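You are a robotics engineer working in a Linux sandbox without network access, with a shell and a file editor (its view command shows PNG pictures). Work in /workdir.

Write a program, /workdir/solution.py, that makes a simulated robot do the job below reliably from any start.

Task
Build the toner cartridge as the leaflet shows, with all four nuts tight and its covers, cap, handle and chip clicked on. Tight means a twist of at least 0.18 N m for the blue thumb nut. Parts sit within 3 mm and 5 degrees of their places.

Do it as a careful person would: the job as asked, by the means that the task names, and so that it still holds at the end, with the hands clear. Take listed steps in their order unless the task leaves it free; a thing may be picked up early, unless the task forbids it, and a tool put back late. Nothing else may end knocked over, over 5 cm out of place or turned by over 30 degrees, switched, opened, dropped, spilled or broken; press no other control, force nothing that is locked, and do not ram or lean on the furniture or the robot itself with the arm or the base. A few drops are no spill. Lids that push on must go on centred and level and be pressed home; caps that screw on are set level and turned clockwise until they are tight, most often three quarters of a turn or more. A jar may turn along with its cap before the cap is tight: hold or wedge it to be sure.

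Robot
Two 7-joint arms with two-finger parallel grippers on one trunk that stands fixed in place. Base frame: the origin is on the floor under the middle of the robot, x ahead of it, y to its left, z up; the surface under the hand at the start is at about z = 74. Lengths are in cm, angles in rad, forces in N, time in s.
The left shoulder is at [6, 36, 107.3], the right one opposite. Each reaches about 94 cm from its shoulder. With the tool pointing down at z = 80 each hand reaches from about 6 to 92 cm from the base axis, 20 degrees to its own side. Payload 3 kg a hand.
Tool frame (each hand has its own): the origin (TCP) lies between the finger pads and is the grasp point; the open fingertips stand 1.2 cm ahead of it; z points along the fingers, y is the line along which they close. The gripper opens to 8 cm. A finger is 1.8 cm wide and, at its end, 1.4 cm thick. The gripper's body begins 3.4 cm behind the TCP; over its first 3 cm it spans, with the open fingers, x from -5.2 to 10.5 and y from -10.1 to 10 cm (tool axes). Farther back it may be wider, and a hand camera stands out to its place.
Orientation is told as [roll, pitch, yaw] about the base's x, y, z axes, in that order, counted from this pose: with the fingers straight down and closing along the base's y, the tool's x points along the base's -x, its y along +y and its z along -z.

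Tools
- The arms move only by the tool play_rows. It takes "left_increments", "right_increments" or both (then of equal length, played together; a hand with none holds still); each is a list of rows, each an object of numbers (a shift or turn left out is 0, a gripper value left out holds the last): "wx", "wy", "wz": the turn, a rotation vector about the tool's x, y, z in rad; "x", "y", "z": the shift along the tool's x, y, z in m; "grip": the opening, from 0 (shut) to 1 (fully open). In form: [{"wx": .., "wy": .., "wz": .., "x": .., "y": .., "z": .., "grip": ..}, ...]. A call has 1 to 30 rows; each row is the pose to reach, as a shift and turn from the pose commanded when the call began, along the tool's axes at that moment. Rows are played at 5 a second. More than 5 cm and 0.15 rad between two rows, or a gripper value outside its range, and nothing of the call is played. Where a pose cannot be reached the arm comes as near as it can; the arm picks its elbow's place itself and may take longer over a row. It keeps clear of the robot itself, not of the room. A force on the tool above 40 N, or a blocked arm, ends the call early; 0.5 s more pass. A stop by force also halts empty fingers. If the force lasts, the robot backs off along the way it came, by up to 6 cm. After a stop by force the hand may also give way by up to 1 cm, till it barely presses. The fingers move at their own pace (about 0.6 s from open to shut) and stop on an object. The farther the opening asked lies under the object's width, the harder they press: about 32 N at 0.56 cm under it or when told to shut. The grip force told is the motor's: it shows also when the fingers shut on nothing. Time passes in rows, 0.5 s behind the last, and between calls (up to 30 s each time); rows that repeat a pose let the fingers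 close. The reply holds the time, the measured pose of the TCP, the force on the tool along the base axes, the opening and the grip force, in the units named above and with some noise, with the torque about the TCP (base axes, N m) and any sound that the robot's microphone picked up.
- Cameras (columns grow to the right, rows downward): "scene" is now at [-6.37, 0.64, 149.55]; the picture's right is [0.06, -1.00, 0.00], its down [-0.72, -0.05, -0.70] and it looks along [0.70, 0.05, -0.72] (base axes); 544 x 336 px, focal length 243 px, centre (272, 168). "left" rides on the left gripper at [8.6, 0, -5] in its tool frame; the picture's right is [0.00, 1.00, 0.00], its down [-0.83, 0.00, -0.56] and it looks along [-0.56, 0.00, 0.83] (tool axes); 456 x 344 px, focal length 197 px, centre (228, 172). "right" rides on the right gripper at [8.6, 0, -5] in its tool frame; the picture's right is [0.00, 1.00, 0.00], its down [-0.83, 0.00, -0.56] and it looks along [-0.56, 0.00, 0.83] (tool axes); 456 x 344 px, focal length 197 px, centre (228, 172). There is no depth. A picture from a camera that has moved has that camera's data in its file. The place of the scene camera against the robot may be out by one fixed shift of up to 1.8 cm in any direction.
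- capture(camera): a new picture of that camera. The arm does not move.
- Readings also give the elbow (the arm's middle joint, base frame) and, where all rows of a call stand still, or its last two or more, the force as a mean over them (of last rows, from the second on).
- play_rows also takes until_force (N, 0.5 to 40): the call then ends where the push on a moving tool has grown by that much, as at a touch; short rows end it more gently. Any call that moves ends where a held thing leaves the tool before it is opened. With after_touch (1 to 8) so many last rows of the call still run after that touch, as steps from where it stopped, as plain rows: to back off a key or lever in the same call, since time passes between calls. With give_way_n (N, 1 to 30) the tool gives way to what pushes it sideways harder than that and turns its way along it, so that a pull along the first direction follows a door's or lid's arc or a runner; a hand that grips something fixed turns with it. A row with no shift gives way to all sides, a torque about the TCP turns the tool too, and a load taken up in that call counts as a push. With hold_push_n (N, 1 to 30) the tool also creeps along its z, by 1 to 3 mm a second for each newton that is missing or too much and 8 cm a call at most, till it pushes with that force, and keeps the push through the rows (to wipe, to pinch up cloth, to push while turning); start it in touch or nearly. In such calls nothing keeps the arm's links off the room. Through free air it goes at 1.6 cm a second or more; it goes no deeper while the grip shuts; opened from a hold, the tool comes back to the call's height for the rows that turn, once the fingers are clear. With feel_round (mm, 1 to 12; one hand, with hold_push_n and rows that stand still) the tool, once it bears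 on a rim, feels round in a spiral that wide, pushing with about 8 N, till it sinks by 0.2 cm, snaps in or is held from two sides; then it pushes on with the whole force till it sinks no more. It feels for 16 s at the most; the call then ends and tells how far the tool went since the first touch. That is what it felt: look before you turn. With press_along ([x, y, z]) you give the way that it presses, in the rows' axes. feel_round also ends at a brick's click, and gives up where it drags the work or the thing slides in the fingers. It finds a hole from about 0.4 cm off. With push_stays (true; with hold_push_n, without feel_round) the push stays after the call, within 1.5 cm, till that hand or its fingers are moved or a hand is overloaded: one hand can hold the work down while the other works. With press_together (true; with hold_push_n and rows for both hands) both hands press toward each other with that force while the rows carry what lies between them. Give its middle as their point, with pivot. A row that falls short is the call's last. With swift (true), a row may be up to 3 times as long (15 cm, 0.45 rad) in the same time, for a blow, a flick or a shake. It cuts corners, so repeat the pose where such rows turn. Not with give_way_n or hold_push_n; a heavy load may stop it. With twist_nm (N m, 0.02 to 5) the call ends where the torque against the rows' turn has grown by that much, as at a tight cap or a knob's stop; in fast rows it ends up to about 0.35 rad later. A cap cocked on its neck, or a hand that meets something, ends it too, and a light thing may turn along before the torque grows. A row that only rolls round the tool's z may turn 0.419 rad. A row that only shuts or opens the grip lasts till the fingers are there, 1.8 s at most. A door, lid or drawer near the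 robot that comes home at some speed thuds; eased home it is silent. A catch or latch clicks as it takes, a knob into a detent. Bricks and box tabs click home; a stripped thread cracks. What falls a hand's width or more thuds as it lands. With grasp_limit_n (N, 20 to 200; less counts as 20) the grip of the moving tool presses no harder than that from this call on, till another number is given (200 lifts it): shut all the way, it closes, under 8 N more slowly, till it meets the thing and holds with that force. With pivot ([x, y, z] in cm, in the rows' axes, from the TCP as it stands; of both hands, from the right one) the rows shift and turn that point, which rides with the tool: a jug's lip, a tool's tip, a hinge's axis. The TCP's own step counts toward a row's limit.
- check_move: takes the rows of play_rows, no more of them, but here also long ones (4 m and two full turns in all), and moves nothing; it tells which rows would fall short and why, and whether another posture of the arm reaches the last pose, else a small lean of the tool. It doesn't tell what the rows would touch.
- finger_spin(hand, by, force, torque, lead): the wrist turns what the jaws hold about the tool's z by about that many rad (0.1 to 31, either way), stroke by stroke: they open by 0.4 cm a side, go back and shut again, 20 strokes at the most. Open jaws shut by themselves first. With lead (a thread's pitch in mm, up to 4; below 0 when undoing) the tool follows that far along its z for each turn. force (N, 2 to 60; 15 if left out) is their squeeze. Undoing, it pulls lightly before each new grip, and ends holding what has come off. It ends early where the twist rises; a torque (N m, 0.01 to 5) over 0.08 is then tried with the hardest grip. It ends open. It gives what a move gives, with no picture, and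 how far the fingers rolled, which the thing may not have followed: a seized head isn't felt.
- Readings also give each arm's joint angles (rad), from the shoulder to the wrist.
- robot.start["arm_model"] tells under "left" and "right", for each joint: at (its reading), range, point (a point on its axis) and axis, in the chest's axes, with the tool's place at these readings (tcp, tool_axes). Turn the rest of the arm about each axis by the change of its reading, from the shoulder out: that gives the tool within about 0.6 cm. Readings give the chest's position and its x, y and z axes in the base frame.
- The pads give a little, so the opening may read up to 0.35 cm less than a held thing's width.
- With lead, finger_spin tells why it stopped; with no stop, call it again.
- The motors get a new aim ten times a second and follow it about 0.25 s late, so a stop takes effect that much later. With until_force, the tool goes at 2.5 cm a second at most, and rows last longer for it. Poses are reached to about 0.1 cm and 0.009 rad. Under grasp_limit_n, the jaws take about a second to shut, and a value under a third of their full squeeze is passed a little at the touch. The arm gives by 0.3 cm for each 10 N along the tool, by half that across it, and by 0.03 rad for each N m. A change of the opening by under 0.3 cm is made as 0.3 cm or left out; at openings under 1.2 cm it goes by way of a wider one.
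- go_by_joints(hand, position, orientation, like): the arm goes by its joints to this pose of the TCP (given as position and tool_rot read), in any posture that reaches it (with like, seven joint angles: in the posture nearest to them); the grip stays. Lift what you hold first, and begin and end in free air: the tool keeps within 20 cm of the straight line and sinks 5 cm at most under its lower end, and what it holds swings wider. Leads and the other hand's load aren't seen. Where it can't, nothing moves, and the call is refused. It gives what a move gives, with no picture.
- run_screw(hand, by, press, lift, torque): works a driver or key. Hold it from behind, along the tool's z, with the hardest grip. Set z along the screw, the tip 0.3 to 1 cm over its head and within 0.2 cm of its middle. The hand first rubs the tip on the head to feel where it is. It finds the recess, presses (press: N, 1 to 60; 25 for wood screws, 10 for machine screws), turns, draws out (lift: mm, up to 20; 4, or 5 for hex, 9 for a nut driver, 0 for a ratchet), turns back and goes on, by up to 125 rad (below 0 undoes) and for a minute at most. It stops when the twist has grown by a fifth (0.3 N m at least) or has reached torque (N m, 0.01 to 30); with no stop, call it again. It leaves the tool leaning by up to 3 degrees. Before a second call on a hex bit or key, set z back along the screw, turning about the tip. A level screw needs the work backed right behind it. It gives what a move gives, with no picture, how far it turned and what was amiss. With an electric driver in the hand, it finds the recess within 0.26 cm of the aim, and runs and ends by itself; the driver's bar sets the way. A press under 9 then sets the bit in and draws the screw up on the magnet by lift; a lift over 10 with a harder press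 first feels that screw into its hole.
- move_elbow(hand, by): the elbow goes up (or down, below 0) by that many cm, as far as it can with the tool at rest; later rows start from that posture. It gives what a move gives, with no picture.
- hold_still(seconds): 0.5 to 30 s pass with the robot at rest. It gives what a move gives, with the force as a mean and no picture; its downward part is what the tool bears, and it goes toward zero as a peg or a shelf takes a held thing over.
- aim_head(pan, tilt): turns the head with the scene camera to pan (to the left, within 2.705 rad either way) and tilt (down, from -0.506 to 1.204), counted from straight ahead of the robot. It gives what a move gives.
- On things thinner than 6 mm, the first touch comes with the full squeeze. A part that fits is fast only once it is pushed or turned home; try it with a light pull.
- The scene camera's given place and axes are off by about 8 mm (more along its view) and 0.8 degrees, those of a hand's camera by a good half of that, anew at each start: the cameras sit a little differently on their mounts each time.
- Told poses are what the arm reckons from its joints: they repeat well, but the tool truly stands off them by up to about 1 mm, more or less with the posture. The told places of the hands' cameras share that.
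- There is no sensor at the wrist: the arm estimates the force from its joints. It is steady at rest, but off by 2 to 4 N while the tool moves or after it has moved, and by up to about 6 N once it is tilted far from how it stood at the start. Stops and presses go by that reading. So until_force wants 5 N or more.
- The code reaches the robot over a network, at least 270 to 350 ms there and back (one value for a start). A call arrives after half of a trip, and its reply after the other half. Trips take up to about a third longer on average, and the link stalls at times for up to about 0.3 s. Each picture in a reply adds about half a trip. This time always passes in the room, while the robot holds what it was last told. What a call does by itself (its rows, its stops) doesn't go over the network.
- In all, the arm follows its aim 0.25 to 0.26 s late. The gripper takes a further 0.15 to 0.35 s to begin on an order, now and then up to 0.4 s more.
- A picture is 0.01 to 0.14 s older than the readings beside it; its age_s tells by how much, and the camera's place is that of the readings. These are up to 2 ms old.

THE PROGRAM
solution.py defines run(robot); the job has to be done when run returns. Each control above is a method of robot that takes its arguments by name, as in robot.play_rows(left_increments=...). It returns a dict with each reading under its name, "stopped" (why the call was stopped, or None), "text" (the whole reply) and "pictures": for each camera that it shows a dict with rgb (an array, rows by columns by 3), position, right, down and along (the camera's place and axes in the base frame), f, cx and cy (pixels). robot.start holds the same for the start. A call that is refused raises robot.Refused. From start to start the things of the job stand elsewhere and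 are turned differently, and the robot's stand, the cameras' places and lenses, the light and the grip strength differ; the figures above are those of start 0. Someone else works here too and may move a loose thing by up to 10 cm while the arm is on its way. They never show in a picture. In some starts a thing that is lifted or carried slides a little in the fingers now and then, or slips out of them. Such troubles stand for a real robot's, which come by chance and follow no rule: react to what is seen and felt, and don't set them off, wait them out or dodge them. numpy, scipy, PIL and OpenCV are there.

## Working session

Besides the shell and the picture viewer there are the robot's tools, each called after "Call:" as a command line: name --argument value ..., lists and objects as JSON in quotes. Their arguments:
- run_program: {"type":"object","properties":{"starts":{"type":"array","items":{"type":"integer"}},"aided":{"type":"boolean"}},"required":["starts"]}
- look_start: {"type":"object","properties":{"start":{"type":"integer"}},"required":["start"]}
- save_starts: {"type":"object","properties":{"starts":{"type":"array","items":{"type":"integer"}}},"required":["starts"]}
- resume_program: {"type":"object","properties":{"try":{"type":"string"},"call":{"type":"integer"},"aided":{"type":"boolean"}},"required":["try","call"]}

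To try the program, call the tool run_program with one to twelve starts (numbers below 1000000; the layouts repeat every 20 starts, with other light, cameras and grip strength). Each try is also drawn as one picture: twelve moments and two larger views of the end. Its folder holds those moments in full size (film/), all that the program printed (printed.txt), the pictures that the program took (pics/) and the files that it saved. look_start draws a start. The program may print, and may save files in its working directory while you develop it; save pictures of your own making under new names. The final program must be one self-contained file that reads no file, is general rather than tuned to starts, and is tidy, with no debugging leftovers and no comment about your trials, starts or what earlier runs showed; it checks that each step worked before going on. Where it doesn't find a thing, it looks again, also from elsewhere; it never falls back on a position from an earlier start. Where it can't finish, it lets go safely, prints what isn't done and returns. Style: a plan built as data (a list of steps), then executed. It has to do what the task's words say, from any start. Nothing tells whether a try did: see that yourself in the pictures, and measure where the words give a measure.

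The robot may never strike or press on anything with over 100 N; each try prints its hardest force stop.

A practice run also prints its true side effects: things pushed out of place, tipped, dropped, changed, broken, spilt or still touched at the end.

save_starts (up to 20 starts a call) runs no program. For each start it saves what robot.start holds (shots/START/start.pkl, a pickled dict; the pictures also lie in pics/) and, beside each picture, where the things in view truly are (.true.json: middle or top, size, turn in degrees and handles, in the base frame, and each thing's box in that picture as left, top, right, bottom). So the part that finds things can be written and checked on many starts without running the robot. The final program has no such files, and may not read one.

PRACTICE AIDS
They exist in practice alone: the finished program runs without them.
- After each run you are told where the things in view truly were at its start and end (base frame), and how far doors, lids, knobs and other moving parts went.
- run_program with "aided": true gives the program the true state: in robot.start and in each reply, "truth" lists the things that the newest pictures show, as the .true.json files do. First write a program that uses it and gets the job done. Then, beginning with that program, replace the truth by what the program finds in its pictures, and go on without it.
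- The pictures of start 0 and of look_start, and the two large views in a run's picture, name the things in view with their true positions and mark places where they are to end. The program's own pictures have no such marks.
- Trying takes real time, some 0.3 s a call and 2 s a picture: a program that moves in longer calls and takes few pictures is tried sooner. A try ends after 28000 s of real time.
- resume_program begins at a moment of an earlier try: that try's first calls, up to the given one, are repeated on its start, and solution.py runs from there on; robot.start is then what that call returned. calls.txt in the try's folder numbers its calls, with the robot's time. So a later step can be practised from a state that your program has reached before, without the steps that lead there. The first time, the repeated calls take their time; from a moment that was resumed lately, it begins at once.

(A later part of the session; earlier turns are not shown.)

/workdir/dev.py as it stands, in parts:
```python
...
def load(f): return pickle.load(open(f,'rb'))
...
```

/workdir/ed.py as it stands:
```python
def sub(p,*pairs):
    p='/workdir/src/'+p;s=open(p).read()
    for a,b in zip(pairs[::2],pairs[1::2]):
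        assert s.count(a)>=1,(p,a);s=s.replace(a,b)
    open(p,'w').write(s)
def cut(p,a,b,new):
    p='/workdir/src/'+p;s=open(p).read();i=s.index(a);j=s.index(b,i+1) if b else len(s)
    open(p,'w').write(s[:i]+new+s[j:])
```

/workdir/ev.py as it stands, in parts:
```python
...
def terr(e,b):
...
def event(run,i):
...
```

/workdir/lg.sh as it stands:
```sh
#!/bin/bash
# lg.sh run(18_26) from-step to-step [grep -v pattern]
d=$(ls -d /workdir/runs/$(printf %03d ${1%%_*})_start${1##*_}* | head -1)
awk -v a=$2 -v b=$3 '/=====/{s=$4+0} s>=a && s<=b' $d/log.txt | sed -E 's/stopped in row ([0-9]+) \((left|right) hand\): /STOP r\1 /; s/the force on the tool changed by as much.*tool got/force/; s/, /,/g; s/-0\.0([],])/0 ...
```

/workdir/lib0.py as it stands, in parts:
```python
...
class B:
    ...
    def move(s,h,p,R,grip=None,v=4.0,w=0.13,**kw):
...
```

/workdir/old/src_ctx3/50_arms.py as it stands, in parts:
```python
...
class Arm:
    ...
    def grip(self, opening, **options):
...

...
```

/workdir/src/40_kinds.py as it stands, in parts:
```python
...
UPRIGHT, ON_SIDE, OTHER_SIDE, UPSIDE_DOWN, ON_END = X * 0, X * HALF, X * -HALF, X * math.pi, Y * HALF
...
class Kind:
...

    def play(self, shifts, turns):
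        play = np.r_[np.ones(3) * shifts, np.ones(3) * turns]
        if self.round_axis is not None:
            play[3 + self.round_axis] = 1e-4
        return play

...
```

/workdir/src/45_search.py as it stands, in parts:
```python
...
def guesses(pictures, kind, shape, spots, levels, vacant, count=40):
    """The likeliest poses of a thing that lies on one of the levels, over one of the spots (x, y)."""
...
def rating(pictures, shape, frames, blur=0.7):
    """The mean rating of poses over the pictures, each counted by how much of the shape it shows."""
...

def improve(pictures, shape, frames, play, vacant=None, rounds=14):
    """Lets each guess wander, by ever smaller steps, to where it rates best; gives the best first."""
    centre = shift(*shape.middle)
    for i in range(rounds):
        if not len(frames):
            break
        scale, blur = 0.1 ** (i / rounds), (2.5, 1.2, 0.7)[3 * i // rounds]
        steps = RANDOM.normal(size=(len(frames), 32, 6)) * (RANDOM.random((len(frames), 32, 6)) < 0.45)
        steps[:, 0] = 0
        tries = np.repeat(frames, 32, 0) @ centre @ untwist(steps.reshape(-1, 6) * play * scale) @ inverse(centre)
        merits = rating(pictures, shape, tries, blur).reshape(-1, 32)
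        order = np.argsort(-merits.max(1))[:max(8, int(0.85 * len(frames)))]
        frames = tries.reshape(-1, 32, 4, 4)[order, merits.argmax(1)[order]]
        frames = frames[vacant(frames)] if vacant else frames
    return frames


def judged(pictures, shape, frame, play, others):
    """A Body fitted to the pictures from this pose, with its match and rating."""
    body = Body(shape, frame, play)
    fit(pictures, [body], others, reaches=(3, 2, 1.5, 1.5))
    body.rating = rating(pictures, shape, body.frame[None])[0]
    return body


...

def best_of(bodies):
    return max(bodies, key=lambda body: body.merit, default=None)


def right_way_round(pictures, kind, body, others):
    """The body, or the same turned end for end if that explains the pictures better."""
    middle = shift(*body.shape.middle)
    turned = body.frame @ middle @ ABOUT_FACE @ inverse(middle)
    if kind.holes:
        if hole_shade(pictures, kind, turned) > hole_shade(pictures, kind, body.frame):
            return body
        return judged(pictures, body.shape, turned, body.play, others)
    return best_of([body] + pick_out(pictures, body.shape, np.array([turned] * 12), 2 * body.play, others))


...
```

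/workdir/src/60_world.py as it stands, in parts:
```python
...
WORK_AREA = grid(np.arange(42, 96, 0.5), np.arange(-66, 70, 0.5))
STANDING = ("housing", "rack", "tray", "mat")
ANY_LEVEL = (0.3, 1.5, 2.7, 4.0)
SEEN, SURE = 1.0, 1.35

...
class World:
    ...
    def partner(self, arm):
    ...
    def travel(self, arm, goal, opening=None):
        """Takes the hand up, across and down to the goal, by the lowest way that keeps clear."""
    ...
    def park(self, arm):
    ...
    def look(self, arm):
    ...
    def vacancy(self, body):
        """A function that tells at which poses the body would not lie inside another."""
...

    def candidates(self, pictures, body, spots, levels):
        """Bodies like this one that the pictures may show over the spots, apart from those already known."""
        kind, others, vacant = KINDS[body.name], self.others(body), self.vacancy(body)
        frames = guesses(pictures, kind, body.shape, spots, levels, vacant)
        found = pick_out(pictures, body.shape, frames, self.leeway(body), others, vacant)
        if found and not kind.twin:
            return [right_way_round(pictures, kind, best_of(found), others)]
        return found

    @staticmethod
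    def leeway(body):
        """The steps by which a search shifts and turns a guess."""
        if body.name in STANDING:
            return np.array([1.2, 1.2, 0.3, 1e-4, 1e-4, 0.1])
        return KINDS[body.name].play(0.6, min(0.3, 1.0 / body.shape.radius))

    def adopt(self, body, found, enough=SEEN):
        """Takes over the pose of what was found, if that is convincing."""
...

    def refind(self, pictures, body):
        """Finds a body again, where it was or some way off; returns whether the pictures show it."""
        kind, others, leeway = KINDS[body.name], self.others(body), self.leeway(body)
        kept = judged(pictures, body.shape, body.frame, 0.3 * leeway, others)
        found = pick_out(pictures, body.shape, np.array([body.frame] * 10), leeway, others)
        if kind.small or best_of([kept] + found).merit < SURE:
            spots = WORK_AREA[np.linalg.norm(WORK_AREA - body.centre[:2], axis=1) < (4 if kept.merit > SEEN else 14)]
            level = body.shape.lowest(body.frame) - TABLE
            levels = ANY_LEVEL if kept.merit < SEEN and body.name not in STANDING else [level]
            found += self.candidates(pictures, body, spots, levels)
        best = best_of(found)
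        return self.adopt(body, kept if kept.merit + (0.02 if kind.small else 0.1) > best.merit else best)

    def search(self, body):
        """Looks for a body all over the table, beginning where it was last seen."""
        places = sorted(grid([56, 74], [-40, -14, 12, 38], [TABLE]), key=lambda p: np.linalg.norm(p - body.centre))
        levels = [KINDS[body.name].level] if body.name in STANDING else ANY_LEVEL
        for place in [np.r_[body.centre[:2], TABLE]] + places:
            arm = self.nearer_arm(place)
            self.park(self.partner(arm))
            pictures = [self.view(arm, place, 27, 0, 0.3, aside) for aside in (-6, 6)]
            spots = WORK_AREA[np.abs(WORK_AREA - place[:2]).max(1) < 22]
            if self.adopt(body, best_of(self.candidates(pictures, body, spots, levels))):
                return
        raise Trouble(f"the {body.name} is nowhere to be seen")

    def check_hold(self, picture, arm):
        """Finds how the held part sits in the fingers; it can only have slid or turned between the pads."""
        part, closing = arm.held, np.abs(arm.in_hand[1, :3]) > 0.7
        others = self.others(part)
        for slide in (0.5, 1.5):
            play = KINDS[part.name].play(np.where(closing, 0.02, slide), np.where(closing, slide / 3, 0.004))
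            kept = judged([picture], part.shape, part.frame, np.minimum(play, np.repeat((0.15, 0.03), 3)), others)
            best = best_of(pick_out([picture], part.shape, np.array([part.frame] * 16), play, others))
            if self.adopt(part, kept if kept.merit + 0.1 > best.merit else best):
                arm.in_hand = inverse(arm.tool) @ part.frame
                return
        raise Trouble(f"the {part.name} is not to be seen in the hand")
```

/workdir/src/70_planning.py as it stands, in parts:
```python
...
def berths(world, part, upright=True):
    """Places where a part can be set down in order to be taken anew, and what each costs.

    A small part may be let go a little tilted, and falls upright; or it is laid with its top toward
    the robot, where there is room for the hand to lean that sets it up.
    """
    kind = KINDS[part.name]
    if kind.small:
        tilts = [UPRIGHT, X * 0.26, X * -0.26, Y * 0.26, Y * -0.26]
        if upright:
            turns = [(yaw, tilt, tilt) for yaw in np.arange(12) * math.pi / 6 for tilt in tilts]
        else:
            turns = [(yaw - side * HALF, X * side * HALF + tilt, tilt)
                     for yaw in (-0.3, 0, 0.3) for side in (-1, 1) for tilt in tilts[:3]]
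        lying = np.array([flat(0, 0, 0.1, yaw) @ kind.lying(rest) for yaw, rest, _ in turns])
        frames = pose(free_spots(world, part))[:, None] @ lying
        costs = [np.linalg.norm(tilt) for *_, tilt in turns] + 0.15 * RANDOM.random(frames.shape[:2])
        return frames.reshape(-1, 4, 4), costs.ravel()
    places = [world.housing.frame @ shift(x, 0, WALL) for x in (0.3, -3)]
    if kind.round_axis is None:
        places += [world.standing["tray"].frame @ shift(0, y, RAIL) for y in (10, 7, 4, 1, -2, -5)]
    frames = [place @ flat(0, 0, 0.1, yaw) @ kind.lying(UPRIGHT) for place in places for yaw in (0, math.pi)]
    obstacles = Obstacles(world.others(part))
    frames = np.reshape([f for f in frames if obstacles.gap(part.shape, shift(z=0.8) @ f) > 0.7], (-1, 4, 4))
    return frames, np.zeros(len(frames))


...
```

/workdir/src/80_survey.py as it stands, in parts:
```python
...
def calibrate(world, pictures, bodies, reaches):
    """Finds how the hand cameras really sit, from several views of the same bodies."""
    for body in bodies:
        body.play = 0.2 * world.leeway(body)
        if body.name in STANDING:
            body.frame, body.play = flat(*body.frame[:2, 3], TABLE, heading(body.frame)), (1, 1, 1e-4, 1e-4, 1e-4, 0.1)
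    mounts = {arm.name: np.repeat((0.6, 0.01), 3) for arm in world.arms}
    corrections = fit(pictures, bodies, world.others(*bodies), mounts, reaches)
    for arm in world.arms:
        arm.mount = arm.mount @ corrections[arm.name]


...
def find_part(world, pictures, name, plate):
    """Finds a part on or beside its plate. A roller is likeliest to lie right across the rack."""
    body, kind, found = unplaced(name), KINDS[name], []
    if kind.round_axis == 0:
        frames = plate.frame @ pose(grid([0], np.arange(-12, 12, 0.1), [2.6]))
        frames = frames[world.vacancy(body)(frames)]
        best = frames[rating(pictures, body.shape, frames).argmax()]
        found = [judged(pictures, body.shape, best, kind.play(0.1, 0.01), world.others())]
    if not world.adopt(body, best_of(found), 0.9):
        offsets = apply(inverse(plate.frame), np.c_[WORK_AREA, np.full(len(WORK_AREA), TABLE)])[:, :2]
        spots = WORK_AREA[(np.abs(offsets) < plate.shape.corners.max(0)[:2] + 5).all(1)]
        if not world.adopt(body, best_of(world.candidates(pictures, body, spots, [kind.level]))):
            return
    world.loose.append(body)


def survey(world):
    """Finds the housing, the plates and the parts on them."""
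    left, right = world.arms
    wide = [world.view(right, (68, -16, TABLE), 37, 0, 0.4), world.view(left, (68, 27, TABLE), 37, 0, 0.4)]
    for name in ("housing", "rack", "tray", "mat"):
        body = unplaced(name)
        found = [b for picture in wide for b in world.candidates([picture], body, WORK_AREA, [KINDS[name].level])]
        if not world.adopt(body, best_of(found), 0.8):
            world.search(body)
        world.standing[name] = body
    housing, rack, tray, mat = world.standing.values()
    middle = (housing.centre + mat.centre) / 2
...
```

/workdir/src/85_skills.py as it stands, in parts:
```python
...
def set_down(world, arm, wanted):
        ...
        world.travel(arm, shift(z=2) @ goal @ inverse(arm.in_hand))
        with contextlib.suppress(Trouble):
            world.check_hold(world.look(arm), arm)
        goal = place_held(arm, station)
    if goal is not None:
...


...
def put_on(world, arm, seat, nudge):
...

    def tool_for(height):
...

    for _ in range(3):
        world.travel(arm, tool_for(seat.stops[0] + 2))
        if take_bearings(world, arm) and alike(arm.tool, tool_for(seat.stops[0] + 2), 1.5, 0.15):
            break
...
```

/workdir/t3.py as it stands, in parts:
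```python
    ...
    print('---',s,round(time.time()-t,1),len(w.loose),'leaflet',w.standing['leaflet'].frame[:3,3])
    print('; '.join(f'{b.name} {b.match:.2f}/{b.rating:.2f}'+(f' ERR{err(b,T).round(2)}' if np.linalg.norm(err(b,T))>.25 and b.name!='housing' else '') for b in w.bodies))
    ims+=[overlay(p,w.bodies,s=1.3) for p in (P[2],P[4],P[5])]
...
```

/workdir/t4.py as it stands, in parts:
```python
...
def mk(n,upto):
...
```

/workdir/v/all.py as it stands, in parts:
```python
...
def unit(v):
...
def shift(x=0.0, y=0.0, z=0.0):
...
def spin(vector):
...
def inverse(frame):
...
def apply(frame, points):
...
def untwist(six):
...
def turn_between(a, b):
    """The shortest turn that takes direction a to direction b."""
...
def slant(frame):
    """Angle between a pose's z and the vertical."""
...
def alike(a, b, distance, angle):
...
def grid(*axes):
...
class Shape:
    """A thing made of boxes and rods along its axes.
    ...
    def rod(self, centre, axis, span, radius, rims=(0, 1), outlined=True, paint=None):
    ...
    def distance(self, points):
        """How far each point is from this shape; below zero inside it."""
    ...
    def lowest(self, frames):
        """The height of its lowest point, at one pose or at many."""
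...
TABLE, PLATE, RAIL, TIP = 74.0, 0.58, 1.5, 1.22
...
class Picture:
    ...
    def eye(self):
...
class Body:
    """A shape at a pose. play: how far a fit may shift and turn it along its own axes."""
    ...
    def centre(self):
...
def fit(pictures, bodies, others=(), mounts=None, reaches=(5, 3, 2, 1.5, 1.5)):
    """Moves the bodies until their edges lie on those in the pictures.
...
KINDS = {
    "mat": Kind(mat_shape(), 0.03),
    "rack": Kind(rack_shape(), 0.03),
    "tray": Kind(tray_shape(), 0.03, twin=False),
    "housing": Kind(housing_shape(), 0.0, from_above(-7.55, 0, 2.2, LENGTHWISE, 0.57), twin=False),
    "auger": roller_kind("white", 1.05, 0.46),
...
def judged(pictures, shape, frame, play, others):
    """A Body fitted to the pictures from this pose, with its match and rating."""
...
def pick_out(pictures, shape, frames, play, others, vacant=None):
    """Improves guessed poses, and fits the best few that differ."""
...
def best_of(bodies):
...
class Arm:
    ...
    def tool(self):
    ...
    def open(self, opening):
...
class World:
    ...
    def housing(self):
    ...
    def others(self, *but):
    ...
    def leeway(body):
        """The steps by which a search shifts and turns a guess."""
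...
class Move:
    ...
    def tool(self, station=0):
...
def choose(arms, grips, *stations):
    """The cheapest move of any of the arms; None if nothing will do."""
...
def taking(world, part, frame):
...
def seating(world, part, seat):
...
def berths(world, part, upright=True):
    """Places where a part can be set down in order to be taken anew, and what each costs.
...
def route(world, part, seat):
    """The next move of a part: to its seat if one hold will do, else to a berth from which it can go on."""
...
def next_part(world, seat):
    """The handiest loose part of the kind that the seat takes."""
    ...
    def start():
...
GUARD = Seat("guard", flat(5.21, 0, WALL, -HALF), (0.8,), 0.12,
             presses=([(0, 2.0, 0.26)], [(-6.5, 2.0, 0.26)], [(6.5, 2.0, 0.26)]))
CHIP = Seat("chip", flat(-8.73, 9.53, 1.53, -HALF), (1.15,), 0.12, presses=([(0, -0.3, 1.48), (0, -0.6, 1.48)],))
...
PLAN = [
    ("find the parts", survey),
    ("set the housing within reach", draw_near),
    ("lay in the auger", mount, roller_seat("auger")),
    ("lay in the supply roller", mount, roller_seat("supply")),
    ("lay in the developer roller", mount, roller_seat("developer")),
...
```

```bash
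cd /workdir && W=260 ./lg.sh 18_26 7 7 "is_on|housing True" | tail -n +17 | head -24
```

```text
[353 662] route right seat=True c2.54 w1.4 lean[.4,.4] tool[73.71,-38.2,77.14] to[71.21,17.22,77.98] 
[357 670]    . r {'until_force': 8} at [73.77,-38.24,77.16] F [-.2,-.5,3.8] M [.04,-.04,.01] op 2.81 0.1   
[358 671] take op 1.3 f 34.8 
[360 676]  check_hold #95 bar  0.63/0.46 d[-.03,-.03,.08][0,.001,.005] at[71.35,17.2,82.71] slant0.00 err[-.05,0,.01] 
[360 676]  refind #96 housing False 0.79/0.79 d[0,.0,0][0,0,0] at[71.32,3.88,76.98] slant0.00 err[.02,.08,.08] 
[365 689]  search housing 1.52 [71.35,3.88,77.0] err[.05,.08,.1] cpu1.5
[365 689]  travel TROUBLE there is no free way for the right hand
[365 689] put_on TROUBLE there is no free way for the right hand
[367 695]  check_hold #97 bar  0.84/0.88 d[.03,.01,-.04][0,-.003,-.001] at[72.95,-38.21,77.93] slant0.01 err[-.05,.09,-.07] 
[371 701]    . r {'until_force': 7} at [73.71,-38.2,77.17] F [2.1,-.3,1.1] M [.03,.14,-.02] op 1.3 35.6   
[373 704] set_down None 
[373 704] route right seat=True c2.53 w1.4 lean[.4,.4] tool[73.7,-38.21,77.21] to[71.23,17.23,78.0] 
[378 712] refind #98 bar True 0.86/1.34 d[0,-.08,-.07][.003,.004,-.006] at[72.91,-38.29,75.91] slant0.00 err[.01,.01,.01] 
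[378 712] route right seat=True c2.54 w1.4 lean[.4,.4] tool[73.71,-38.3,77.14] to[71.23,17.23,78.0] 
[380 717]    . r {'until_force': 8} at [73.76,-38.29,77.11] F [1.1,0,3.5] M [.03,.12,-.04] op 2.81 0.1   
[381 719] take op 1.3 f 34.9 
[382 723]      . r {} at [72.36,3.56,83.57] F [1.4,-.4,1.7] M [.09,.19,-.07] op 1.3 34.9   [('right hand out of reach,approached as far as the arm can','row 16 (row 16: joint 1,2 at its end (1 is at the shoulder); short by 3.3 cm and 0.0 rad)')]
[382 723]   go TROUBLE the right arm did not get there (fell short)
[382 723]  travel TROUBLE the right arm did not get there (fell short)
[382 723] put_on TROUBLE the right arm did not get there (fell short)
[384 727]  check_hold #99 bar  0.73/0.82 d[-.05,-.04,-.04][.001,-.001,.009] at[72.71,-38.28,77.86] slant0.01 err[.01,.12,-.04] 
[388 733]    . r {'until_force': 7} at [73.76,-38.21,77.29] F [1.4,-2.1,2.0] M [.25,.07,-.02] op 1.3 34.9   
[390 736] set_down None 
[390 736] route right seat=True c2.54 w1.4 lean[.4,.4] tool[73.71,-38.24,77.25] to[71.23,17.23,78.0] 
```

```bash
cd /workdir && python3 - <<'EOF'
import pickle,numpy as np
np.set_printoptions(precision=3,suppress=True,linewidth=170)
d=pickle.load(open('shots/6/start.pkl','rb'))
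for h in('left','right'):
    print(h)
    for k,v in d['arm_model'][h].items(): print(k,np.round(v,3).tolist())
print([k for k in d])
EOF
grep -c . runs/018_start26/log.txt; grep "out of reach" runs/018_start26/log.txt | cut -c1-300; ls runs/018_start26; head -c 700 runs/018_start26/pics/$(ls runs/018_start26/pics | grep json | tail -1)
```

```text
left
at [0.104, 0.129, 0.077, 1.877, -0.011, 1.136, 0.186]
range [[-2.862, 2.862], [-1.728, 1.728], [-2.862, 2.862], [0.105, 3.037], [-2.862, 2.862], [-0.576, 3.124], [-3.648, 2.077]]
point [[6.0, 36.0, 0.0], [6.0, 36.0, 0.0], [10.04, 35.58, 31.34], [18.09, 34.1, 30.28], [55.75, 27.14, 21.57], [55.75, 27.14, 21.57], [64.4, 25.52, 10.87]]
axis [[0.0, 0.0, -1.0], [0.104, 0.995, 0.0], [-0.128, 0.013, -0.992], [0.179, 0.984, -0.01], [-0.891, 0.167, 0.422], [0.184, 0.983, -0.0], [0.0, 0.0, 1.0]]
347
[382 723]      . r {} at [72.36, 3.56, 83.57] F [1.4, -0.4, 1.7] M [0.09, 0.19, -0.07] op 1.3 34.9   [('right hand out of reach, approached as far as the arm can', 'row 16 (row 16: joint 1, 2 at its end (1 is at the shoulder); short by 3.3 cm and 0.0 rad)')]
[398 752]      . r {} at [72.35, 3.7, 83.75] F [0.8, -1.7, 1.4] M [0.17, 0.11, 0.06] op 1.3 34.8   [('right hand out of reach, approached as far as the arm can', 'row 16 (row 16: joint 1, 2 at its end (1 is at the shoulder); short by 3.3 cm and 0.0 rad)')]
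[412 778]      . r {} at [72.22, 3.86, 83.82] F [3.3, -1.4, 1.0] M [0.17, 0.3, 0.12] op 1.3 35.0   [('right hand out of reach, approached as far as the arm can', 'row 16 (row 16: joint 1, 2 at its end (1 is at the shoulder); short by 2.9 cm and 0.0 rad)')]
[430 810]      . r {} at [72.22, 3.79, 83.69] F [1.1, -1.7, 1.9] M [0.21, 0.09, 0.03] op 1.3 34.8   [('right hand out of reach, approached as far as the arm can', 'row 16 (row 16: joint 1, 2 at its end (1 is at the shoulder); short by 3.0 cm and 0.0 rad)')]
[448 842]      . r {} at [72.7, 3.23, 83.66] F [1.8, -0.6, 3.5] M [0.19, 0.18, 0.0] op 1.3 34.8   [('right hand out of reach, approached as far as the arm can', 'row 16 (row 16: joint 1, 2 at its end (1 is at the shoulder); short by 3.5 cm and 0.017 rad)')]
[463 870]      . r {} at [72.41, 3.55, 83.71] F [-0.1, -1.9, 1.7] M [0.19, -0.05, -0.03] op 1.3 34.7   [('right hand out of reach, approached as far as the arm can', 'row 16 (row 16: joint 1, 2 at its end (1 is at the shoulder); short by 0.6 cm and 0.0 rad)')]
[477 897]      . r {} at [72.46, 3.54, 83.84] F [0.9, -1.3, 1.6] M [0.22, 0.07, 0.03] op 1.3 34.8   [('right hand out of reach, approached as far as the arm can', 'row 16 (row 16: joint 1, 2 at its end (1 is at the shoulder); short by 0.6 cm and 0.0 rad)')]
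calls.txt
events.pkl
film
film.png
log.txt
pics
printed.txt
solution.py
states.pkl
{"position": [63.58, -38.31, 80.55], "right": [0.0525, 0.9986, -0.0], "down": [0.5459, -0.0287, 0.8374], "along": [0.8363, -0.044, -0.5466], "f": 196.6, "cx": 228.0, "cy": 172.0, "age_s": 0.04}Traceback (most recent call last):
  File "<stdin>", line 6, in <module>
    return _wrapfunc(a, 'round', decimals=decimals, out=out)
    return _wrapit(obj, method, *args, **kwds)
    result = getattr(arr, method)(*args, **kwds)
numpy._core._exceptions._UFuncOutputCastingError: Cannot cast ufunc 'multiply' output from dtype('float64') to dtype('bool') with casting rule 'same_kind'
```

```bash
cd /workdir && cat > t5.py <<'EOF'
from ev import *
def hull(r,rims=()):
    shape = Shape('white').rod((0, 0, 0), 0, (-11.9, 11.9), r, rims)
    for side in (-1, 1):
        shape.rod((0, 0, 0), 0, (side * 11.9, side * 12.5), 0.46, rims=(1,), paint="white")
        shape.rod((0, 0, 0), 0, (side * 12.5, side * 13.88), 0.3, rims=(1,), paint="white")
    return shape
S={'core':KINDS['auger'].shape,'h1.05':hull(1.05),'h1.0':hull(1.0)}
k=KINDS['auger']
for run,ids in (('18_21',(2,3,10)),('18_243',(1,2,4,5)),('18_24',(1,2)),('18_26',(2,3)),('17_243',(8,))):
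  for i in ids:
    e,w,ps,b=event(run,i)
    if b.name!='auger': continue
    f0=e['before'] if e['kind']=='hold' else e.get('after',e['before']);b.frame=f0;print(run,i,e['kind'],'start err',terr(e,b))
    play=np.array([.5,.02,.5,1e-4,.16,.004]) if e['kind']=='hold' else w.leeway(b)
    for n,sh in S.items():
        j=judged(ps,sh,f0,np.minimum(play,np.repeat((.15,.03),3)),w.others(b));j.name='auger'
        q=best_of(pick_out(ps,sh,np.array([f0]*16),play,w.others(b)));q.name='auger'
        print(f'   {n:6} kept {j.match:.2f}/{j.rating:.2f} {terr(e,j)} {slant(j.frame):.3f} | best {q.match:.2f}/{q.rating:.2f} {terr(e,q)} {slant(q.frame):.3f}')
EOF
export OMP_NUM_THREADS=1 OPENBLAS_NUM_THREADS=1; python3 t5.py
```

```text
18_21 2 refind start err [ 0.01  0.07 -0.02]
   core   kept 0.67/0.78 [-0.01  0.07 -0.01] 0.005 | best 0.66/0.78 [-0.01  0.07  0.  ] 0.005
   h1.05  kept 0.57/0.50 [-0.02  0.05  0.01] 0.001 | best 0.58/0.59 [-0.89  0.17 -1.81] 0.060
   h1.0   kept 0.53/0.50 [-0.01  0.03  0.03] 0.004 | best 0.49/0.60 [-0.83  0.13 -0.52] 0.074
18_21 3 hold start err [ 0.04  0.04 -0.08]
   core   kept 0.49/0.25 [ 0.04  0.06 -0.08] 0.015 | best 0.39/0.28 [ 0.05 -0.15  0.68] 0.092
   h1.05  kept 0.57/0.12 [0.02 0.05 0.04] 0.011 | best 0.43/0.36 [ 0.07  1.46 -0.47] 0.047
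   h1.0   kept 0.53/0.21 [0.05 0.05 0.01] 0.010 | best 0.52/0.31 [-0.04 -1.55  0.09] 0.142
18_21 10 refind start err [-0.73  0.19 -0.04]
   core   kept 0.56/0.71 [-0.74  0.18 -0.06] 0.013 | best 0.59/0.73 [-0.71  0.2  -0.  ] 0.018
   h1.05  kept 0.50/0.42 [-0.72  0.2  -0.03] 0.015 | best 0.50/0.46 [-0.7   0.22  0.05] 0.007
   h1.0   kept 0.45/0.37 [-0.73  0.19 -0.06] 0.012 | best 0.43/0.49 [-1.41  0.4   0.19] 0.012
18_243 1 refind start err [ 0.1  -0.09 -0.03]
   core   kept 0.57/0.78 [ 0.1  -0.09 -0.02] 0.004 | best 0.57/0.78 [ 0.1  -0.09 -0.03] 0.004
   h1.05  kept 0.52/0.62 [ 0.13 -0.08 -0.05] 0.009 | best 0.52/0.61 [ 0.17 -0.08 -0.03] 0.015
   h1.0   kept 0.47/0.57 [ 0.14 -0.07 -0.06] 0.008 | best 0.47/0.59 [ 0.08 -0.11 -0.09] 0.004
18_243 2 hold start err [ 0.04 -0.08 -0.04]
   core   kept 0.44/0.21 [ 0.04 -0.09 -0.08] 0.015 | best 0.32/0.40 [ 0.08 -0.31  0.68] 0.079
   h1.05  kept 0.50/0.19 [ 0.03 -0.11  0.08] 0.009 | best 0.47/0.40 [ 0.03 -0.16 -0.46] 0.038
   h1.0   kept 0.43/0.19 [ 0.03 -0.09 -0.09] 0.015 | best 0.58/0.37 [ 0.06 -0.13  0.48] 0.023
18_243 4 refind start err [ 0.23 -0.11  0.01]
   core   kept 0.60/0.79 [ 0.24 -0.11  0.  ] 0.006 | best 0.60/0.79 [ 0.25 -0.11  0.03] 0.008
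   h1.05  kept 0.44/0.55 [ 0.25 -0.11 -0.01] 0.002 | best 0.46/0.56 [ 0.27 -0.11 -0.03] 0.007
   h1.0   kept 0.45/0.50 [ 0.21 -0.18 -0.03] 0.005 | best 0.45/0.58 [ 0.85 -0.   -0.35] 0.130
18_243 5 hold start err [ 0.04 -0.1   0.03]
   core   kept 0.40/0.23 [ 0.04 -0.11  0.03] 0.003 | best 0.47/0.38 [0.04 1.03 0.92] 0.070
   h1.05  kept 0.58/0.27 [ 0.04 -0.11  0.14] 0.005 | best 0.62/0.37 [0.03 1.6  0.26] 0.016
   h1.0   kept 0.46/0.20 [ 0.03 -0.11  0.13] 0.002 | best 0.56/0.43 [ 0.02 -0.32  0.62] 0.081
18_24 1 refind start err [0.06 0.08 0.05]
   core   kept 0.54/0.79 [0.12 0.08 0.06] 0.009 | best 0.55/0.80 [0.14 0.08 0.07] 0.010
   h1.05  kept 0.46/0.65 [0.12 0.08 0.04] 0.010 | best 0.48/0.66 [0.14 0.08 0.04] 0.013
   h1.0   kept 0.45/0.64 [0.11 0.09 0.02] 0.009 | best 0.44/0.65 [0.19 0.09 0.08] 0.020
18_24 2 hold start err [-0.06 -0.2  -0.08]
   core   kept 0.31/0.08 [-0.05 -0.2  -0.1 ] 0.009 | best 0.22/0.25 [-0.05 -0.06 -0.4 ] 0.185
   h1.05  kept 0.45/0.26 [-0.06 -0.18 -0.11] 0.003 | best 0.42/0.34 [-0.06 -0.23 -0.45] 0.016
   h1.0   kept 0.42/0.17 [-0.07 -0.19 -0.07] 0.005 | best 0.28/0.44 [-0.06 -0.89  0.13] 0.292
18_26 2 refind start err [0.11 0.06 0.01]
   core   kept 0.67/0.75 [0.13 0.06 0.04] 0.004 | best 0.69/0.74 [0.12 0.06 0.04] 0.002
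   h1.05  kept 0.49/0.49 [ 0.1   0.06 -0.  ] 0.007 | best 0.50/0.50 [ 0.03  0.22 -0.74] 0.059
   h1.0   kept 0.49/0.46 [ 0.09  0.05 -0.02] 0.007 | best 0.47/0.56 [ 0.15  0.29 -0.29] 0.041
18_26 3 hold start err [-0.04 -0.14 -0.04]
   core   kept 0.53/0.14 [-0.05 -0.13 -0.03] 0.005 | best 0.42/0.29 [-0.06  0.23  1.15] 0.035
   h1.05  kept 0.58/0.02 [-0.06 -0.09 -0.  ] 0.017 | best 0.53/0.32 [-0.06 -0.15 -0.69] 0.070
   h1.0   kept 0.46/0.01 [-0.06 -0.11 -0.  ] 0.003 | best 0.49/0.35 [-0.04 -0.04  0.76] 0.090
17_243 8 refind start err [ 0.16 -4.76  0.38]
   core   kept 0.41/0.88 [ 0.11 -4.75  0.34] 0.036 | best 0.47/0.86 [ 0.11 -4.74  0.26] 0.013
   h1.05  kept 0.43/0.62 [ 0.09 -4.75  0.21] 0.038 | best 0.47/0.62 [ 0.32 -4.71 -0.53] 0.069
   h1.0   kept 0.42/0.74 [ 0.12 -4.76  0.21] 0.037 | best 0.46/0.72 [ 0.12 -4.75  0.13] 0.044
```

```bash
cd /workdir && cat > t6.py <<'EOF'
from t4 import *
S=[s[2] for s in PLAN if s[1] is mount]
def d(m): return m and (m.arm.name[0],round(float(m.cost),2),m.grip.width,[round(float(math.pi-slant(m.tool(i))),2) for i in range(len(m.frames))],m.grip.frame[:3,2:].round(2).T.tolist())
for n,seat in ((22,S[6]),(28,GUARD),(21,CHIP),(25,CHIP),(27,CHIP),(29,CHIP),(20,CHIP)):
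    w=mk(n,seat);p=next_part(w,seat);k=KINDS[seat.name]
    print(n,seat.name,p.frame[:3].round(2).T.tolist(),w.housing.frame[:3,3])
    for nm,st in(('take',taking(w,p,p.frame)),('seat',seating(w,p,seat))):
        print('  ',nm,[d(choose([a],k.grips,st)) for a in w.arms])
    print('   berths',len(berths(w,p)[0]),d(route(w,p,seat)))
EOF
export OMP_NUM_THREADS=1 OPENBLAS_NUM_THREADS=1; timeout 500 python3 t6.py 2>&1 | tail -50
```

```text
22 bar [[0.99, -0.11, 0.01], [0.11, 0.91, -0.4], [0.03, 0.4, 0.92], [55.37, -30.16, 75.63]] [73.142 12.14  74.   ]
   take [None, None]
   seat [('l', 0.56, 1.4, [0.0], [[0.0, 0.0, -1.0], [3.2, 0.0, 1.37]]), ('r', 0.41, 1.4, [0.0], [[0.0, 0.0, -1.0], [3.2, 0.0, 1.37]])]
   berths 6 None
28 guard [[1.0, 0.05, 0.0], [-0.05, 1.0, 0.0], [-0.0, -0.0, 1.0], [69.63, -22.75, 75.5]] [79.093 10.134 74.   ]
   take [None, ('r', 0.93, 5.94, [0.0], [[0.0, 0.0, -1.0], [0.0, -0.05, 1.67]])]
   seat [('l', 0.9, 5.94, [0.3], [[0.0, 0.3, -0.96], [0.0, -0.05, 1.88]]), None]
   berths 12 None
21 chip [[1.0, 0.04, -0.02], [-0.02, -0.09, -1.0], [-0.05, 0.99, -0.09], [62.17, -20.65, 75.21]] [76.663 -8.658 74.   ]
   take [('l', 2.0, 2.58, [0.09], [[0.0, 1.0, -0.0], [-0.0, -1.0, 1.14]]), ('r', 1.81, 2.58, [0.09], [[0.0, 1.0, -0.0], [-0.0, -1.0, 1.14]])]
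   seat [('l', 1.19, 2.58, [0.0], [[0.0, 0.0, -1.0], [-0.0, -0.4, 1.74]]), ('r', 1.24, 2.58, [0.0], [[0.0, 0.0, -1.0], [-0.0, -0.4, 1.74]])]
   berths 480 ('r', 2.33, 2.58, [0.09, 0.0], [[0.0, 1.0, -0.0], [-0.0, -1.0, 1.14]])
25 chip [[0.02, -0.89, 0.45], [0.21, 0.44, 0.87], [-0.98, 0.08, 0.2], [50.85, 17.91, 75.37]] [72.896  6.279 74.   ]
   take [None, None]
   seat [('l', 1.19, 2.58, [0.0], [[0.0, 0.0, -1.0], [0.0, 0.4, 1.74]]), ('r', 1.3, 2.58, [0.13], [[0.0, 0.13, -0.99], [-0.0, -0.53, 1.68]])]
   berths 480 None
27 chip [[-0.47, -0.88, 0.03], [-0.69, 0.39, 0.6], [-0.55, 0.26, -0.8], [49.55, 12.29, 76.09]] [74.236  2.05  74.   ]
   take [('l', 0.84, 2.58, [0.03], [[-0.0, -0.61, 0.79], [0.0, 0.46, 0.14]]), ('r', 0.89, 2.58, [0.03], [[0.0, 0.61, 0.79], [-0.0, -0.46, 0.14]])]
   seat [('l', 1.19, 2.58, [0.0], [[0.0, 0.0, -1.0], [-0.0, -0.4, 1.74]]), ('r', 1.24, 2.58, [0.0], [[0.0, 0.0, -1.0], [0.0, 0.4, 1.74]])]
   berths 480 ('l', 2.49, 2.58, [0.4, 0.26], [[-0.0, -0.87, 0.5], [0.0, 0.87, 0.24]])
29 chip [[-0.93, -0.35, 0.15], [0.0, 0.41, 0.91], [-0.38, 0.85, -0.38], [57.25, 17.66, 75.35]] [76.594  3.825 74.   ]
   take [('l', 1.44, 2.58, [0.16], [[-0.0, -0.92, 0.38], [0.0, 0.92, 0.36]]), ('r', 1.63, 2.58, [0.16], [[0.0, 0.92, 0.38], [-0.0, -0.92, 0.36]])]
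   seat [('l', 1.2, 2.58, [0.0], [[0.0, 0.0, -1.0], [-0.0, -0.4, 1.74]]), ('r', 1.25, 2.58, [0.13], [[0.0, 0.13, -0.99], [-0.0, -0.53, 1.68]])]
   berths 480 ('l', 2.2, 2.58, [0.16, 0.13], [[-0.0, -0.92, 0.38], [0.0, 0.92, 0.36]])
20 chip [[0.97, 0.23, -0.06], [0.18, -0.88, -0.43], [-0.15, 0.41, -0.9], [48.88, 14.75, 76.01]] [72.27   7.802 74.   ]
   take [('l', 1.29, 2.58, [0.08], [[-0.0, -0.38, 0.92], [0.0, 0.38, -0.18]]), ('r', 1.35, 2.58, [0.08], [[0.0, 0.38, 0.92], [-0.0, -0.38, -0.18]])]
   seat [('l', 1.2, 2.58, [0.0], [[0.0, 0.0, -1.0], [0.0, 0.4, 1.74]]), ('r', 1.32, 2.58, [0.0], [[0.0, 0.0, -1.0], [0.0, 0.4, 1.74]])]
   berths 480 ('l', 3.24, 2.58, [0.1, 0.79], [[0.0, 0.5, 0.87], [-0.0, -0.85, 0.07]])
```

```bash
cd /workdir && python3 - <<'EOF'
from ed import *
sub('40_kinds.py','''    def play(self, shifts, turns):''','''    def at_rest(self, frame):
        """The pose, tipped into the nearest of its rests."""
        up, ups = frame[2, :3], spin(np.array(self.rests))[:, 2, :3]
        if self.round_axis is not None:
            along, parts = np.eye(3)[self.round_axis], ups[:, self.round_axis]
            ups = np.outer(parts, along) + np.outer(np.sqrt(1 - parts ** 2), unit(up * (1 - along)))
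        middle = shift(*self.shape.middle)
        return frame @ middle @ turn_between(ups[(ups @ up).argmax()], up) @ inverse(middle)

    def play(self, shifts, turns):''')
sub('45_search.py','''def improve(pictures, shape, frames, play, vacant=None, rounds=14):
    """Lets each guess wander, by ever smaller steps, to where it rates best; gives the best first."""''','''def improve(pictures, shape, frames, play, vacant=None, level=False, rounds=14):
    """Lets each guess wander, by ever smaller steps, to where it rates best; gives the best first.

    A level guess turns only about the vertical.
    """''',
'''        steps[:, 0] = 0
        tries = np.repeat(frames, 32, 0) @ centre @ untwist(steps.reshape(-1, 6) * play * scale) @ inverse(centre)
''','''        steps[:, 0] = 0
        steps[..., 3:] = steps[..., 3:4] * frames[:, None, 2, :3] * play[3:].max() if level else steps[..., 3:] * play[3:]
        steps[..., :3] *= play[:3]
        tries = np.repeat(frames, 32, 0) @ centre @ untwist(steps.reshape(-1, 6) * scale) @ inverse(centre)
''')
cut('45_search.py','def judged(','def best_of','''def judged(pictures, shape, frame, play, others, level=False):
    """A Body fitted to the pictures from this pose, with its match and rating."""
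    play = np.minimum(play, np.repeat((0.4, 0.15), 3))
    if level:
        play[3:] = np.maximum(play[3:] * np.abs(frame[2, :3]), 1e-4)
    body = Body(shape, frame, play)
    fit(pictures, [body], others, reaches=(3, 2, 1.5, 1.5))
    body.rating = rating(pictures, shape, body.frame[None])[0]
    return body


def pick_out(pictures, shape, frames, play, others, vacant=None, level=False):
    """Improves guessed poses, and fits the best few that differ."""
    distinct = []
    for frame in improve(pictures, shape, frames, play, vacant, level):
        if len(distinct) < 4 and not any(alike(frame, other, 0.25, 0.08) for other in distinct):
            distinct.append(frame)
    return [judged(pictures, shape, frame, play, others, level) for frame in distinct]


def likeliest(pictures, kind, bodies, play, others):
    """The best of the bodies; one that lies in none of its rests has to be clearly better than one that does."""
    best = best_of(bodies)
    if best is None:
        return None
    resting = [body for body in bodies if alike(body.frame, kind.at_rest(body.frame), 1, 0.003)]
    resting = best_of(resting + [judged(pictures, best.shape, kind.at_rest(best.frame), play, others, True)])
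    return resting if resting.merit + 0.1 > best.merit else best


''')
sub('45_search.py','''        return judged(pictures, body.shape, turned, body.play, others)
    return best_of([body] + pick_out(pictures, body.shape, np.array([turned] * 12), 2 * body.play, others))''',
'''        return judged(pictures, body.shape, turned, body.play, others)
    return best_of([body] + pick_out(pictures, body.shape, np.array([turned] * 12), 2 * body.play, others))''')
cut('60_world.py','    def candidates(','    @staticmethod','''    def spot(self, pictures, body, spots, levels):
        """The likeliest body like this one that the pictures show over the spots, apart from those already known."""
        kind, others, vacant, leeway = KINDS[body.name], self.others(body), self.vacancy(body), self.leeway(body)
        frames = guesses(pictures, kind, body.shape, spots, levels, vacant)
        found = pick_out(pictures, body.shape, frames, leeway, others, vacant, level=True)
        if found and body.name not in STANDING:
            found += pick_out(pictures, body.shape, np.array([b.frame for b in found] * 3), leeway, others, vacant)
        best = likeliest(pictures, kind, found, leeway, others)
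        return right_way_round(pictures, kind, best, others) if best and not kind.twin else best

''')
cut('60_world.py','    def refind(','    def search','''    def refind(self, pictures, body):
        """Finds a body again, where it was or some way off; returns whether the pictures show it."""
        kind, others, leeway = KINDS[body.name], self.others(body), self.leeway(body)
        kept = judged(pictures, body.shape, body.frame, 0.3 * leeway, others)
        found = [kept] + pick_out(pictures, body.shape, np.array([body.frame] * 10), leeway, others)
        kept, best = (likeliest(pictures, kind, bodies, 0.3 * leeway, others) for bodies in ([kept], found))
        if body.name in STANDING and max(kept.match, best.match) > CRISP:
            return self.adopt(body, kept if kept.match + 0.05 > best.match else best, 0)
        if kind.small or best.merit < SURE:
            spots = WORK_AREA[np.linalg.norm(WORK_AREA - body.centre[:2], axis=1) < (4 if kept.merit > SEEN else 14)]
            level = body.shape.lowest(body.frame) - TABLE
            levels = ANY_LEVEL if kept.merit < SEEN and body.name not in STANDING else [level]
            best = best_of([best, self.spot(pictures, body, spots, levels)])
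        return self.adopt(body, kept if kept.merit + (0.02 if kind.small else 0.1) > best.merit else best)

''')
sub('60_world.py','SEEN, SURE = 1.0, 1.35','CRISP, SEEN, SURE = 0.66, 1.0, 1.35',
'if self.adopt(body, best_of(self.candidates(pictures, body, spots, levels))):','if self.adopt(body, self.spot(pictures, body, spots, levels)):')
sub('45_search.py','return max(bodies, key=lambda body: body.merit, default=None)','return max(filter(None, bodies), key=lambda body: body.merit, default=None)')
cut('60_world.py','    def check_hold',None,'''    def check_hold(self, picture, arm):
        """Finds how the held part sits in the fingers; it can only have slid or turned between the pads."""
        part, kind, closing = arm.held, KINDS[arm.held.name], np.abs(arm.in_hand[1, :3]) > 0.7
        others, pads = self.others(part), np.c_[grid([-0.6, 0, 0.6], [0], [-0.3, 0.3, 0.9]), np.ones(9)]

        def gripped(frames):
            points = (inverse(frames) @ arm.tool @ pads.T).transpose(0, 2, 1)[..., :3]
            return part.shape.distance(points.reshape(-1, 3)).reshape(len(frames), -1).min(1) < arm.move.grip.hollow

        def play(slide, turn):
            return kind.play(np.where(closing, 0.02, slide), np.where(closing, turn, 0.004))

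        best = kept = judged([picture], part.shape, part.frame, play(0.1, 0.02), others)
        for slide in (0.4, 1.2):
            if best.merit < SURE or slide < 1:
                frames = np.array([part.frame] * 16)
                best = best_of([best] + pick_out([picture], part.shape, frames, play(slide, slide / 3), others, gripped))
        if not self.adopt(part, best, max(SEEN, kept.merit + 0.15)):
            self.adopt(part, kept, 0)
        arm.in_hand = inverse(arm.tool) @ part.frame
''')
sub('60_world.py','''            return part.shape.distance(points.reshape(-1, 3)).reshape(len(frames), -1).min(1) < arm.move.grip.hollow
''','''            gaps = part.shape.distance(points.reshape(-1, 3)).reshape(len(frames), -1).min(1)
            return gaps < part.shape.distance(apply(inverse(arm.in_hand), pads[:, :3])).min().clip(0) + 0.3
''')
sub('80_survey.py','found = [b for picture in wide for b in world.candidates([picture], body, WORK_AREA, [KINDS[name].level])]','found = [world.spot([picture], body, WORK_AREA, [KINDS[name].level]) for picture in wide]',
'best_of(world.candidates(pictures, body, spots, [kind.level]))','world.spot(pictures, body, spots, [kind.level])',
'''        body.play = 0.2 * world.leeway(body)
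''','''        body.play = 0.2 * world.leeway(body) * np.r_[1, 1, 1, np.abs(body.frame[2, :3]) + 1e-3]
''')
sub('85_skills.py','''        with contextlib.suppress(Trouble):
            world.check_hold(world.look(arm), arm)
''','''        world.check_hold(world.look(arm), arm)
''','''    for _ in range(3):
        world.travel(arm, tool_for(seat.stops[0] + 2))''','''    for _ in range(3):
        world.park(world.partner(arm))
        world.travel(arm, tool_for(seat.stops[0] + 2))''')
sub('70_planning.py','''        places += [world.standing["tray"].frame @ shift(0, y, RAIL) for y in (10, 7, 4, 1, -2, -5)]''',
'''        tray, slack = world.standing["tray"].frame, max(kind.shape.radius - 8.5, 0)
        places += [tray @ shift(x, y, RAIL) for x in {0, -slack} for y in (10, 7, 4, 1, -2, -5)]''',
'''        tilts = [UPRIGHT, X * 0.26, X * -0.26, Y * 0.26, Y * -0.26]''','''        tilts = [UPRIGHT, X * 0.26, X * -0.26, X * 0.39, X * -0.39, Y * 0.26, Y * -0.26]''')
EOF
export OMP_NUM_THREADS=1 OPENBLAS_NUM_THREADS=1
cat >> t3.py <<'EOF'
EOF
sed -i "s/f'{b.name} {b.match:.2f}\/{b.rating:.2f}'+/f'{b.name} {b.merit:.2f}'+(f' sl{slant(b.frame):.2f}' if slant(b.frame)>.02 else '')+/" t3.py
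(python3 t3.py 20 21 22 243 24 > v/d1.txt 2>&1 & python3 t3.py 25 26 27 28 29 > v/d2.txt 2>&1; wait); cat v/d1.txt v/d2.txt
```

```text
--- 20 14.2 17 leaflet [84.872  7.805 74.   ]
housing 1.92; rack 1.62; tray 1.37; mat 1.90; leaflet 0.00 sl0.52; drum 1.61; supply 1.79; developer 1.60; charge 1.44; auger 1.20; guard 2.11; metering 1.99; lid 2.05; bar 2.17; bar 2.13; cap 2.22; handle 1.71 sl1.57; nut 2.08; nut 2.11; nut 2.04; nut 2.06; chip 1.50 sl3.14
--- 21 13.4 17 leaflet [89.476 -8.655 74.   ]
housing 1.97; rack 1.88; tray 1.53; mat 1.91; leaflet 0.00 sl0.52; drum 1.59; supply 1.87; developer 1.68; charge 1.51; auger 1.34; guard 2.17 sl0.10; metering 1.91; lid 1.97; bar 2.20; bar 2.11; cap 2.26; handle 1.88 sl1.57; nut 2.12; nut 2.07; nut 2.03 sl0.51; nut 2.10; chip 1.71 sl1.73
--- 22 13.2 17 leaflet [86.346 12.147 74.   ]
housing 2.05; rack 1.68; tray 1.37; mat 1.96; leaflet 0.00 sl0.52; drum 1.76; supply 1.89; developer 1.71; charge 1.52; auger 1.32; guard 2.18; metering 2.07; lid 2.11; bar 2.15; bar 2.09; cap 2.21 sl0.36; handle 1.88; nut 2.16; nut 2.13; nut 2.12; nut 2.09; chip 1.83 sl1.57
--- 243 13.3 17 leaflet [86.828  4.721 74.   ]
housing 1.92; rack 1.69; tray 1.43; mat 1.87; leaflet 0.00 sl0.52; drum 1.67; supply 1.82; developer 1.57; charge 1.43; auger 1.31; guard 2.22; metering 2.03; lid 1.90; bar 2.26; bar 2.26; cap 2.27; handle 1.84 sl1.57; nut 2.14; nut 2.12; nut 2.13; nut 2.12; chip 1.69 sl1.57
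--- 24 13.6 17 leaflet [84.751  5.887 74.   ]
housing 1.96; rack 1.66; tray 1.47; mat 1.83; leaflet 0.00 sl0.52; drum 1.70; supply 1.80; developer 1.64; charge 1.45; auger 1.34; guard 2.21; metering 1.98; lid 2.05; bar 2.18; bar 2.04; cap 2.14; handle 1.84; nut 2.11; nut 2.06; nut 2.05; nut 1.60 sl0.82; chip 1.79 sl1.57
--- 25 14.2 17 leaflet [86.696  6.296 74.   ]
housing 1.91; rack 1.79; tray 1.40; mat 1.94; leaflet 0.00 sl0.52; drum 1.71; supply 1.92; developer 1.65; charge 1.50; auger 1.26; guard 2.08; metering 2.09 sl0.31; lid 1.93; bar 2.17 sl0.45 ERR[ 0.05 -0.31  0.03]; bar 1.99; cap 2.28; handle 1.83; nut 2.13; nut 1.76 sl0.69; nut 1.94 sl0.80; nut 1.35 sl0.69 ERR[ 0.03  0.21 -0.35]; chip 1.79 sl1.57
--- 26 13.5 17 leaflet [85.155  3.946 74.   ]
housing 2.08; rack 1.84; tray 1.52; mat 1.95; leaflet 0.00 sl0.52; drum 1.78; supply 1.88; developer 1.59; charge 1.52; auger 1.31; guard 2.16; metering 2.04; lid 2.07; bar 2.23; bar 2.22; cap 2.25; handle 1.82 sl1.57; nut 2.13; nut 2.12; nut 2.04 sl0.69; nut 1.89 sl0.69; chip 1.86 sl1.57
--- 27 13.4 17 leaflet [86.635  2.057 74.   ]
housing 1.87; rack 1.89; tray 1.36; mat 1.90; leaflet 0.00 sl0.52; drum 1.71; supply 1.82; developer 1.61; charge 1.53; auger 1.26; guard 2.11; metering 1.99; lid 1.96; bar 2.26; bar 2.00; cap 2.25; handle 1.72 sl1.57; nut 2.08; nut 2.10; nut 2.08; nut 1.93 sl0.69; chip 1.73 sl1.57
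--- 28 13.3 17 leaflet [90.89  10.144 74.   ]
housing 1.89; rack 1.59; tray 1.47; mat 1.87; leaflet 0.00 sl0.52; drum 1.64; supply 1.82 ERR[ 0.07  0.28 -0.04]; developer 1.59 ERR[ 0.08  0.29 -0.02]; charge 1.48; auger 1.32 ERR[ 0.05  0.31 -0.05]; guard 2.17; metering 2.09 sl0.29; lid 2.03; bar 2.19; bar 2.24; cap 2.18; handle 1.71 sl1.57; nut 2.06; nut 2.07; nut 2.07; nut 2.07; chip 1.75 sl1.57
--- 29 13.2 17 leaflet [90.196  3.822 74.   ]
housing 1.95; rack 1.83; tray 1.47; mat 1.77; leaflet 0.00 sl0.52; drum 1.69; supply 1.95; developer 1.60; charge 1.53; auger 1.36 ERR[ 0.08  0.25 -0.11]; guard 2.20; metering 2.04; lid 2.02; bar 2.17; bar 2.27; cap 2.17; handle 1.72 sl1.57; nut 2.13; nut 2.12; nut 2.13; nut 2.12; chip 1.56 sl3.14
```

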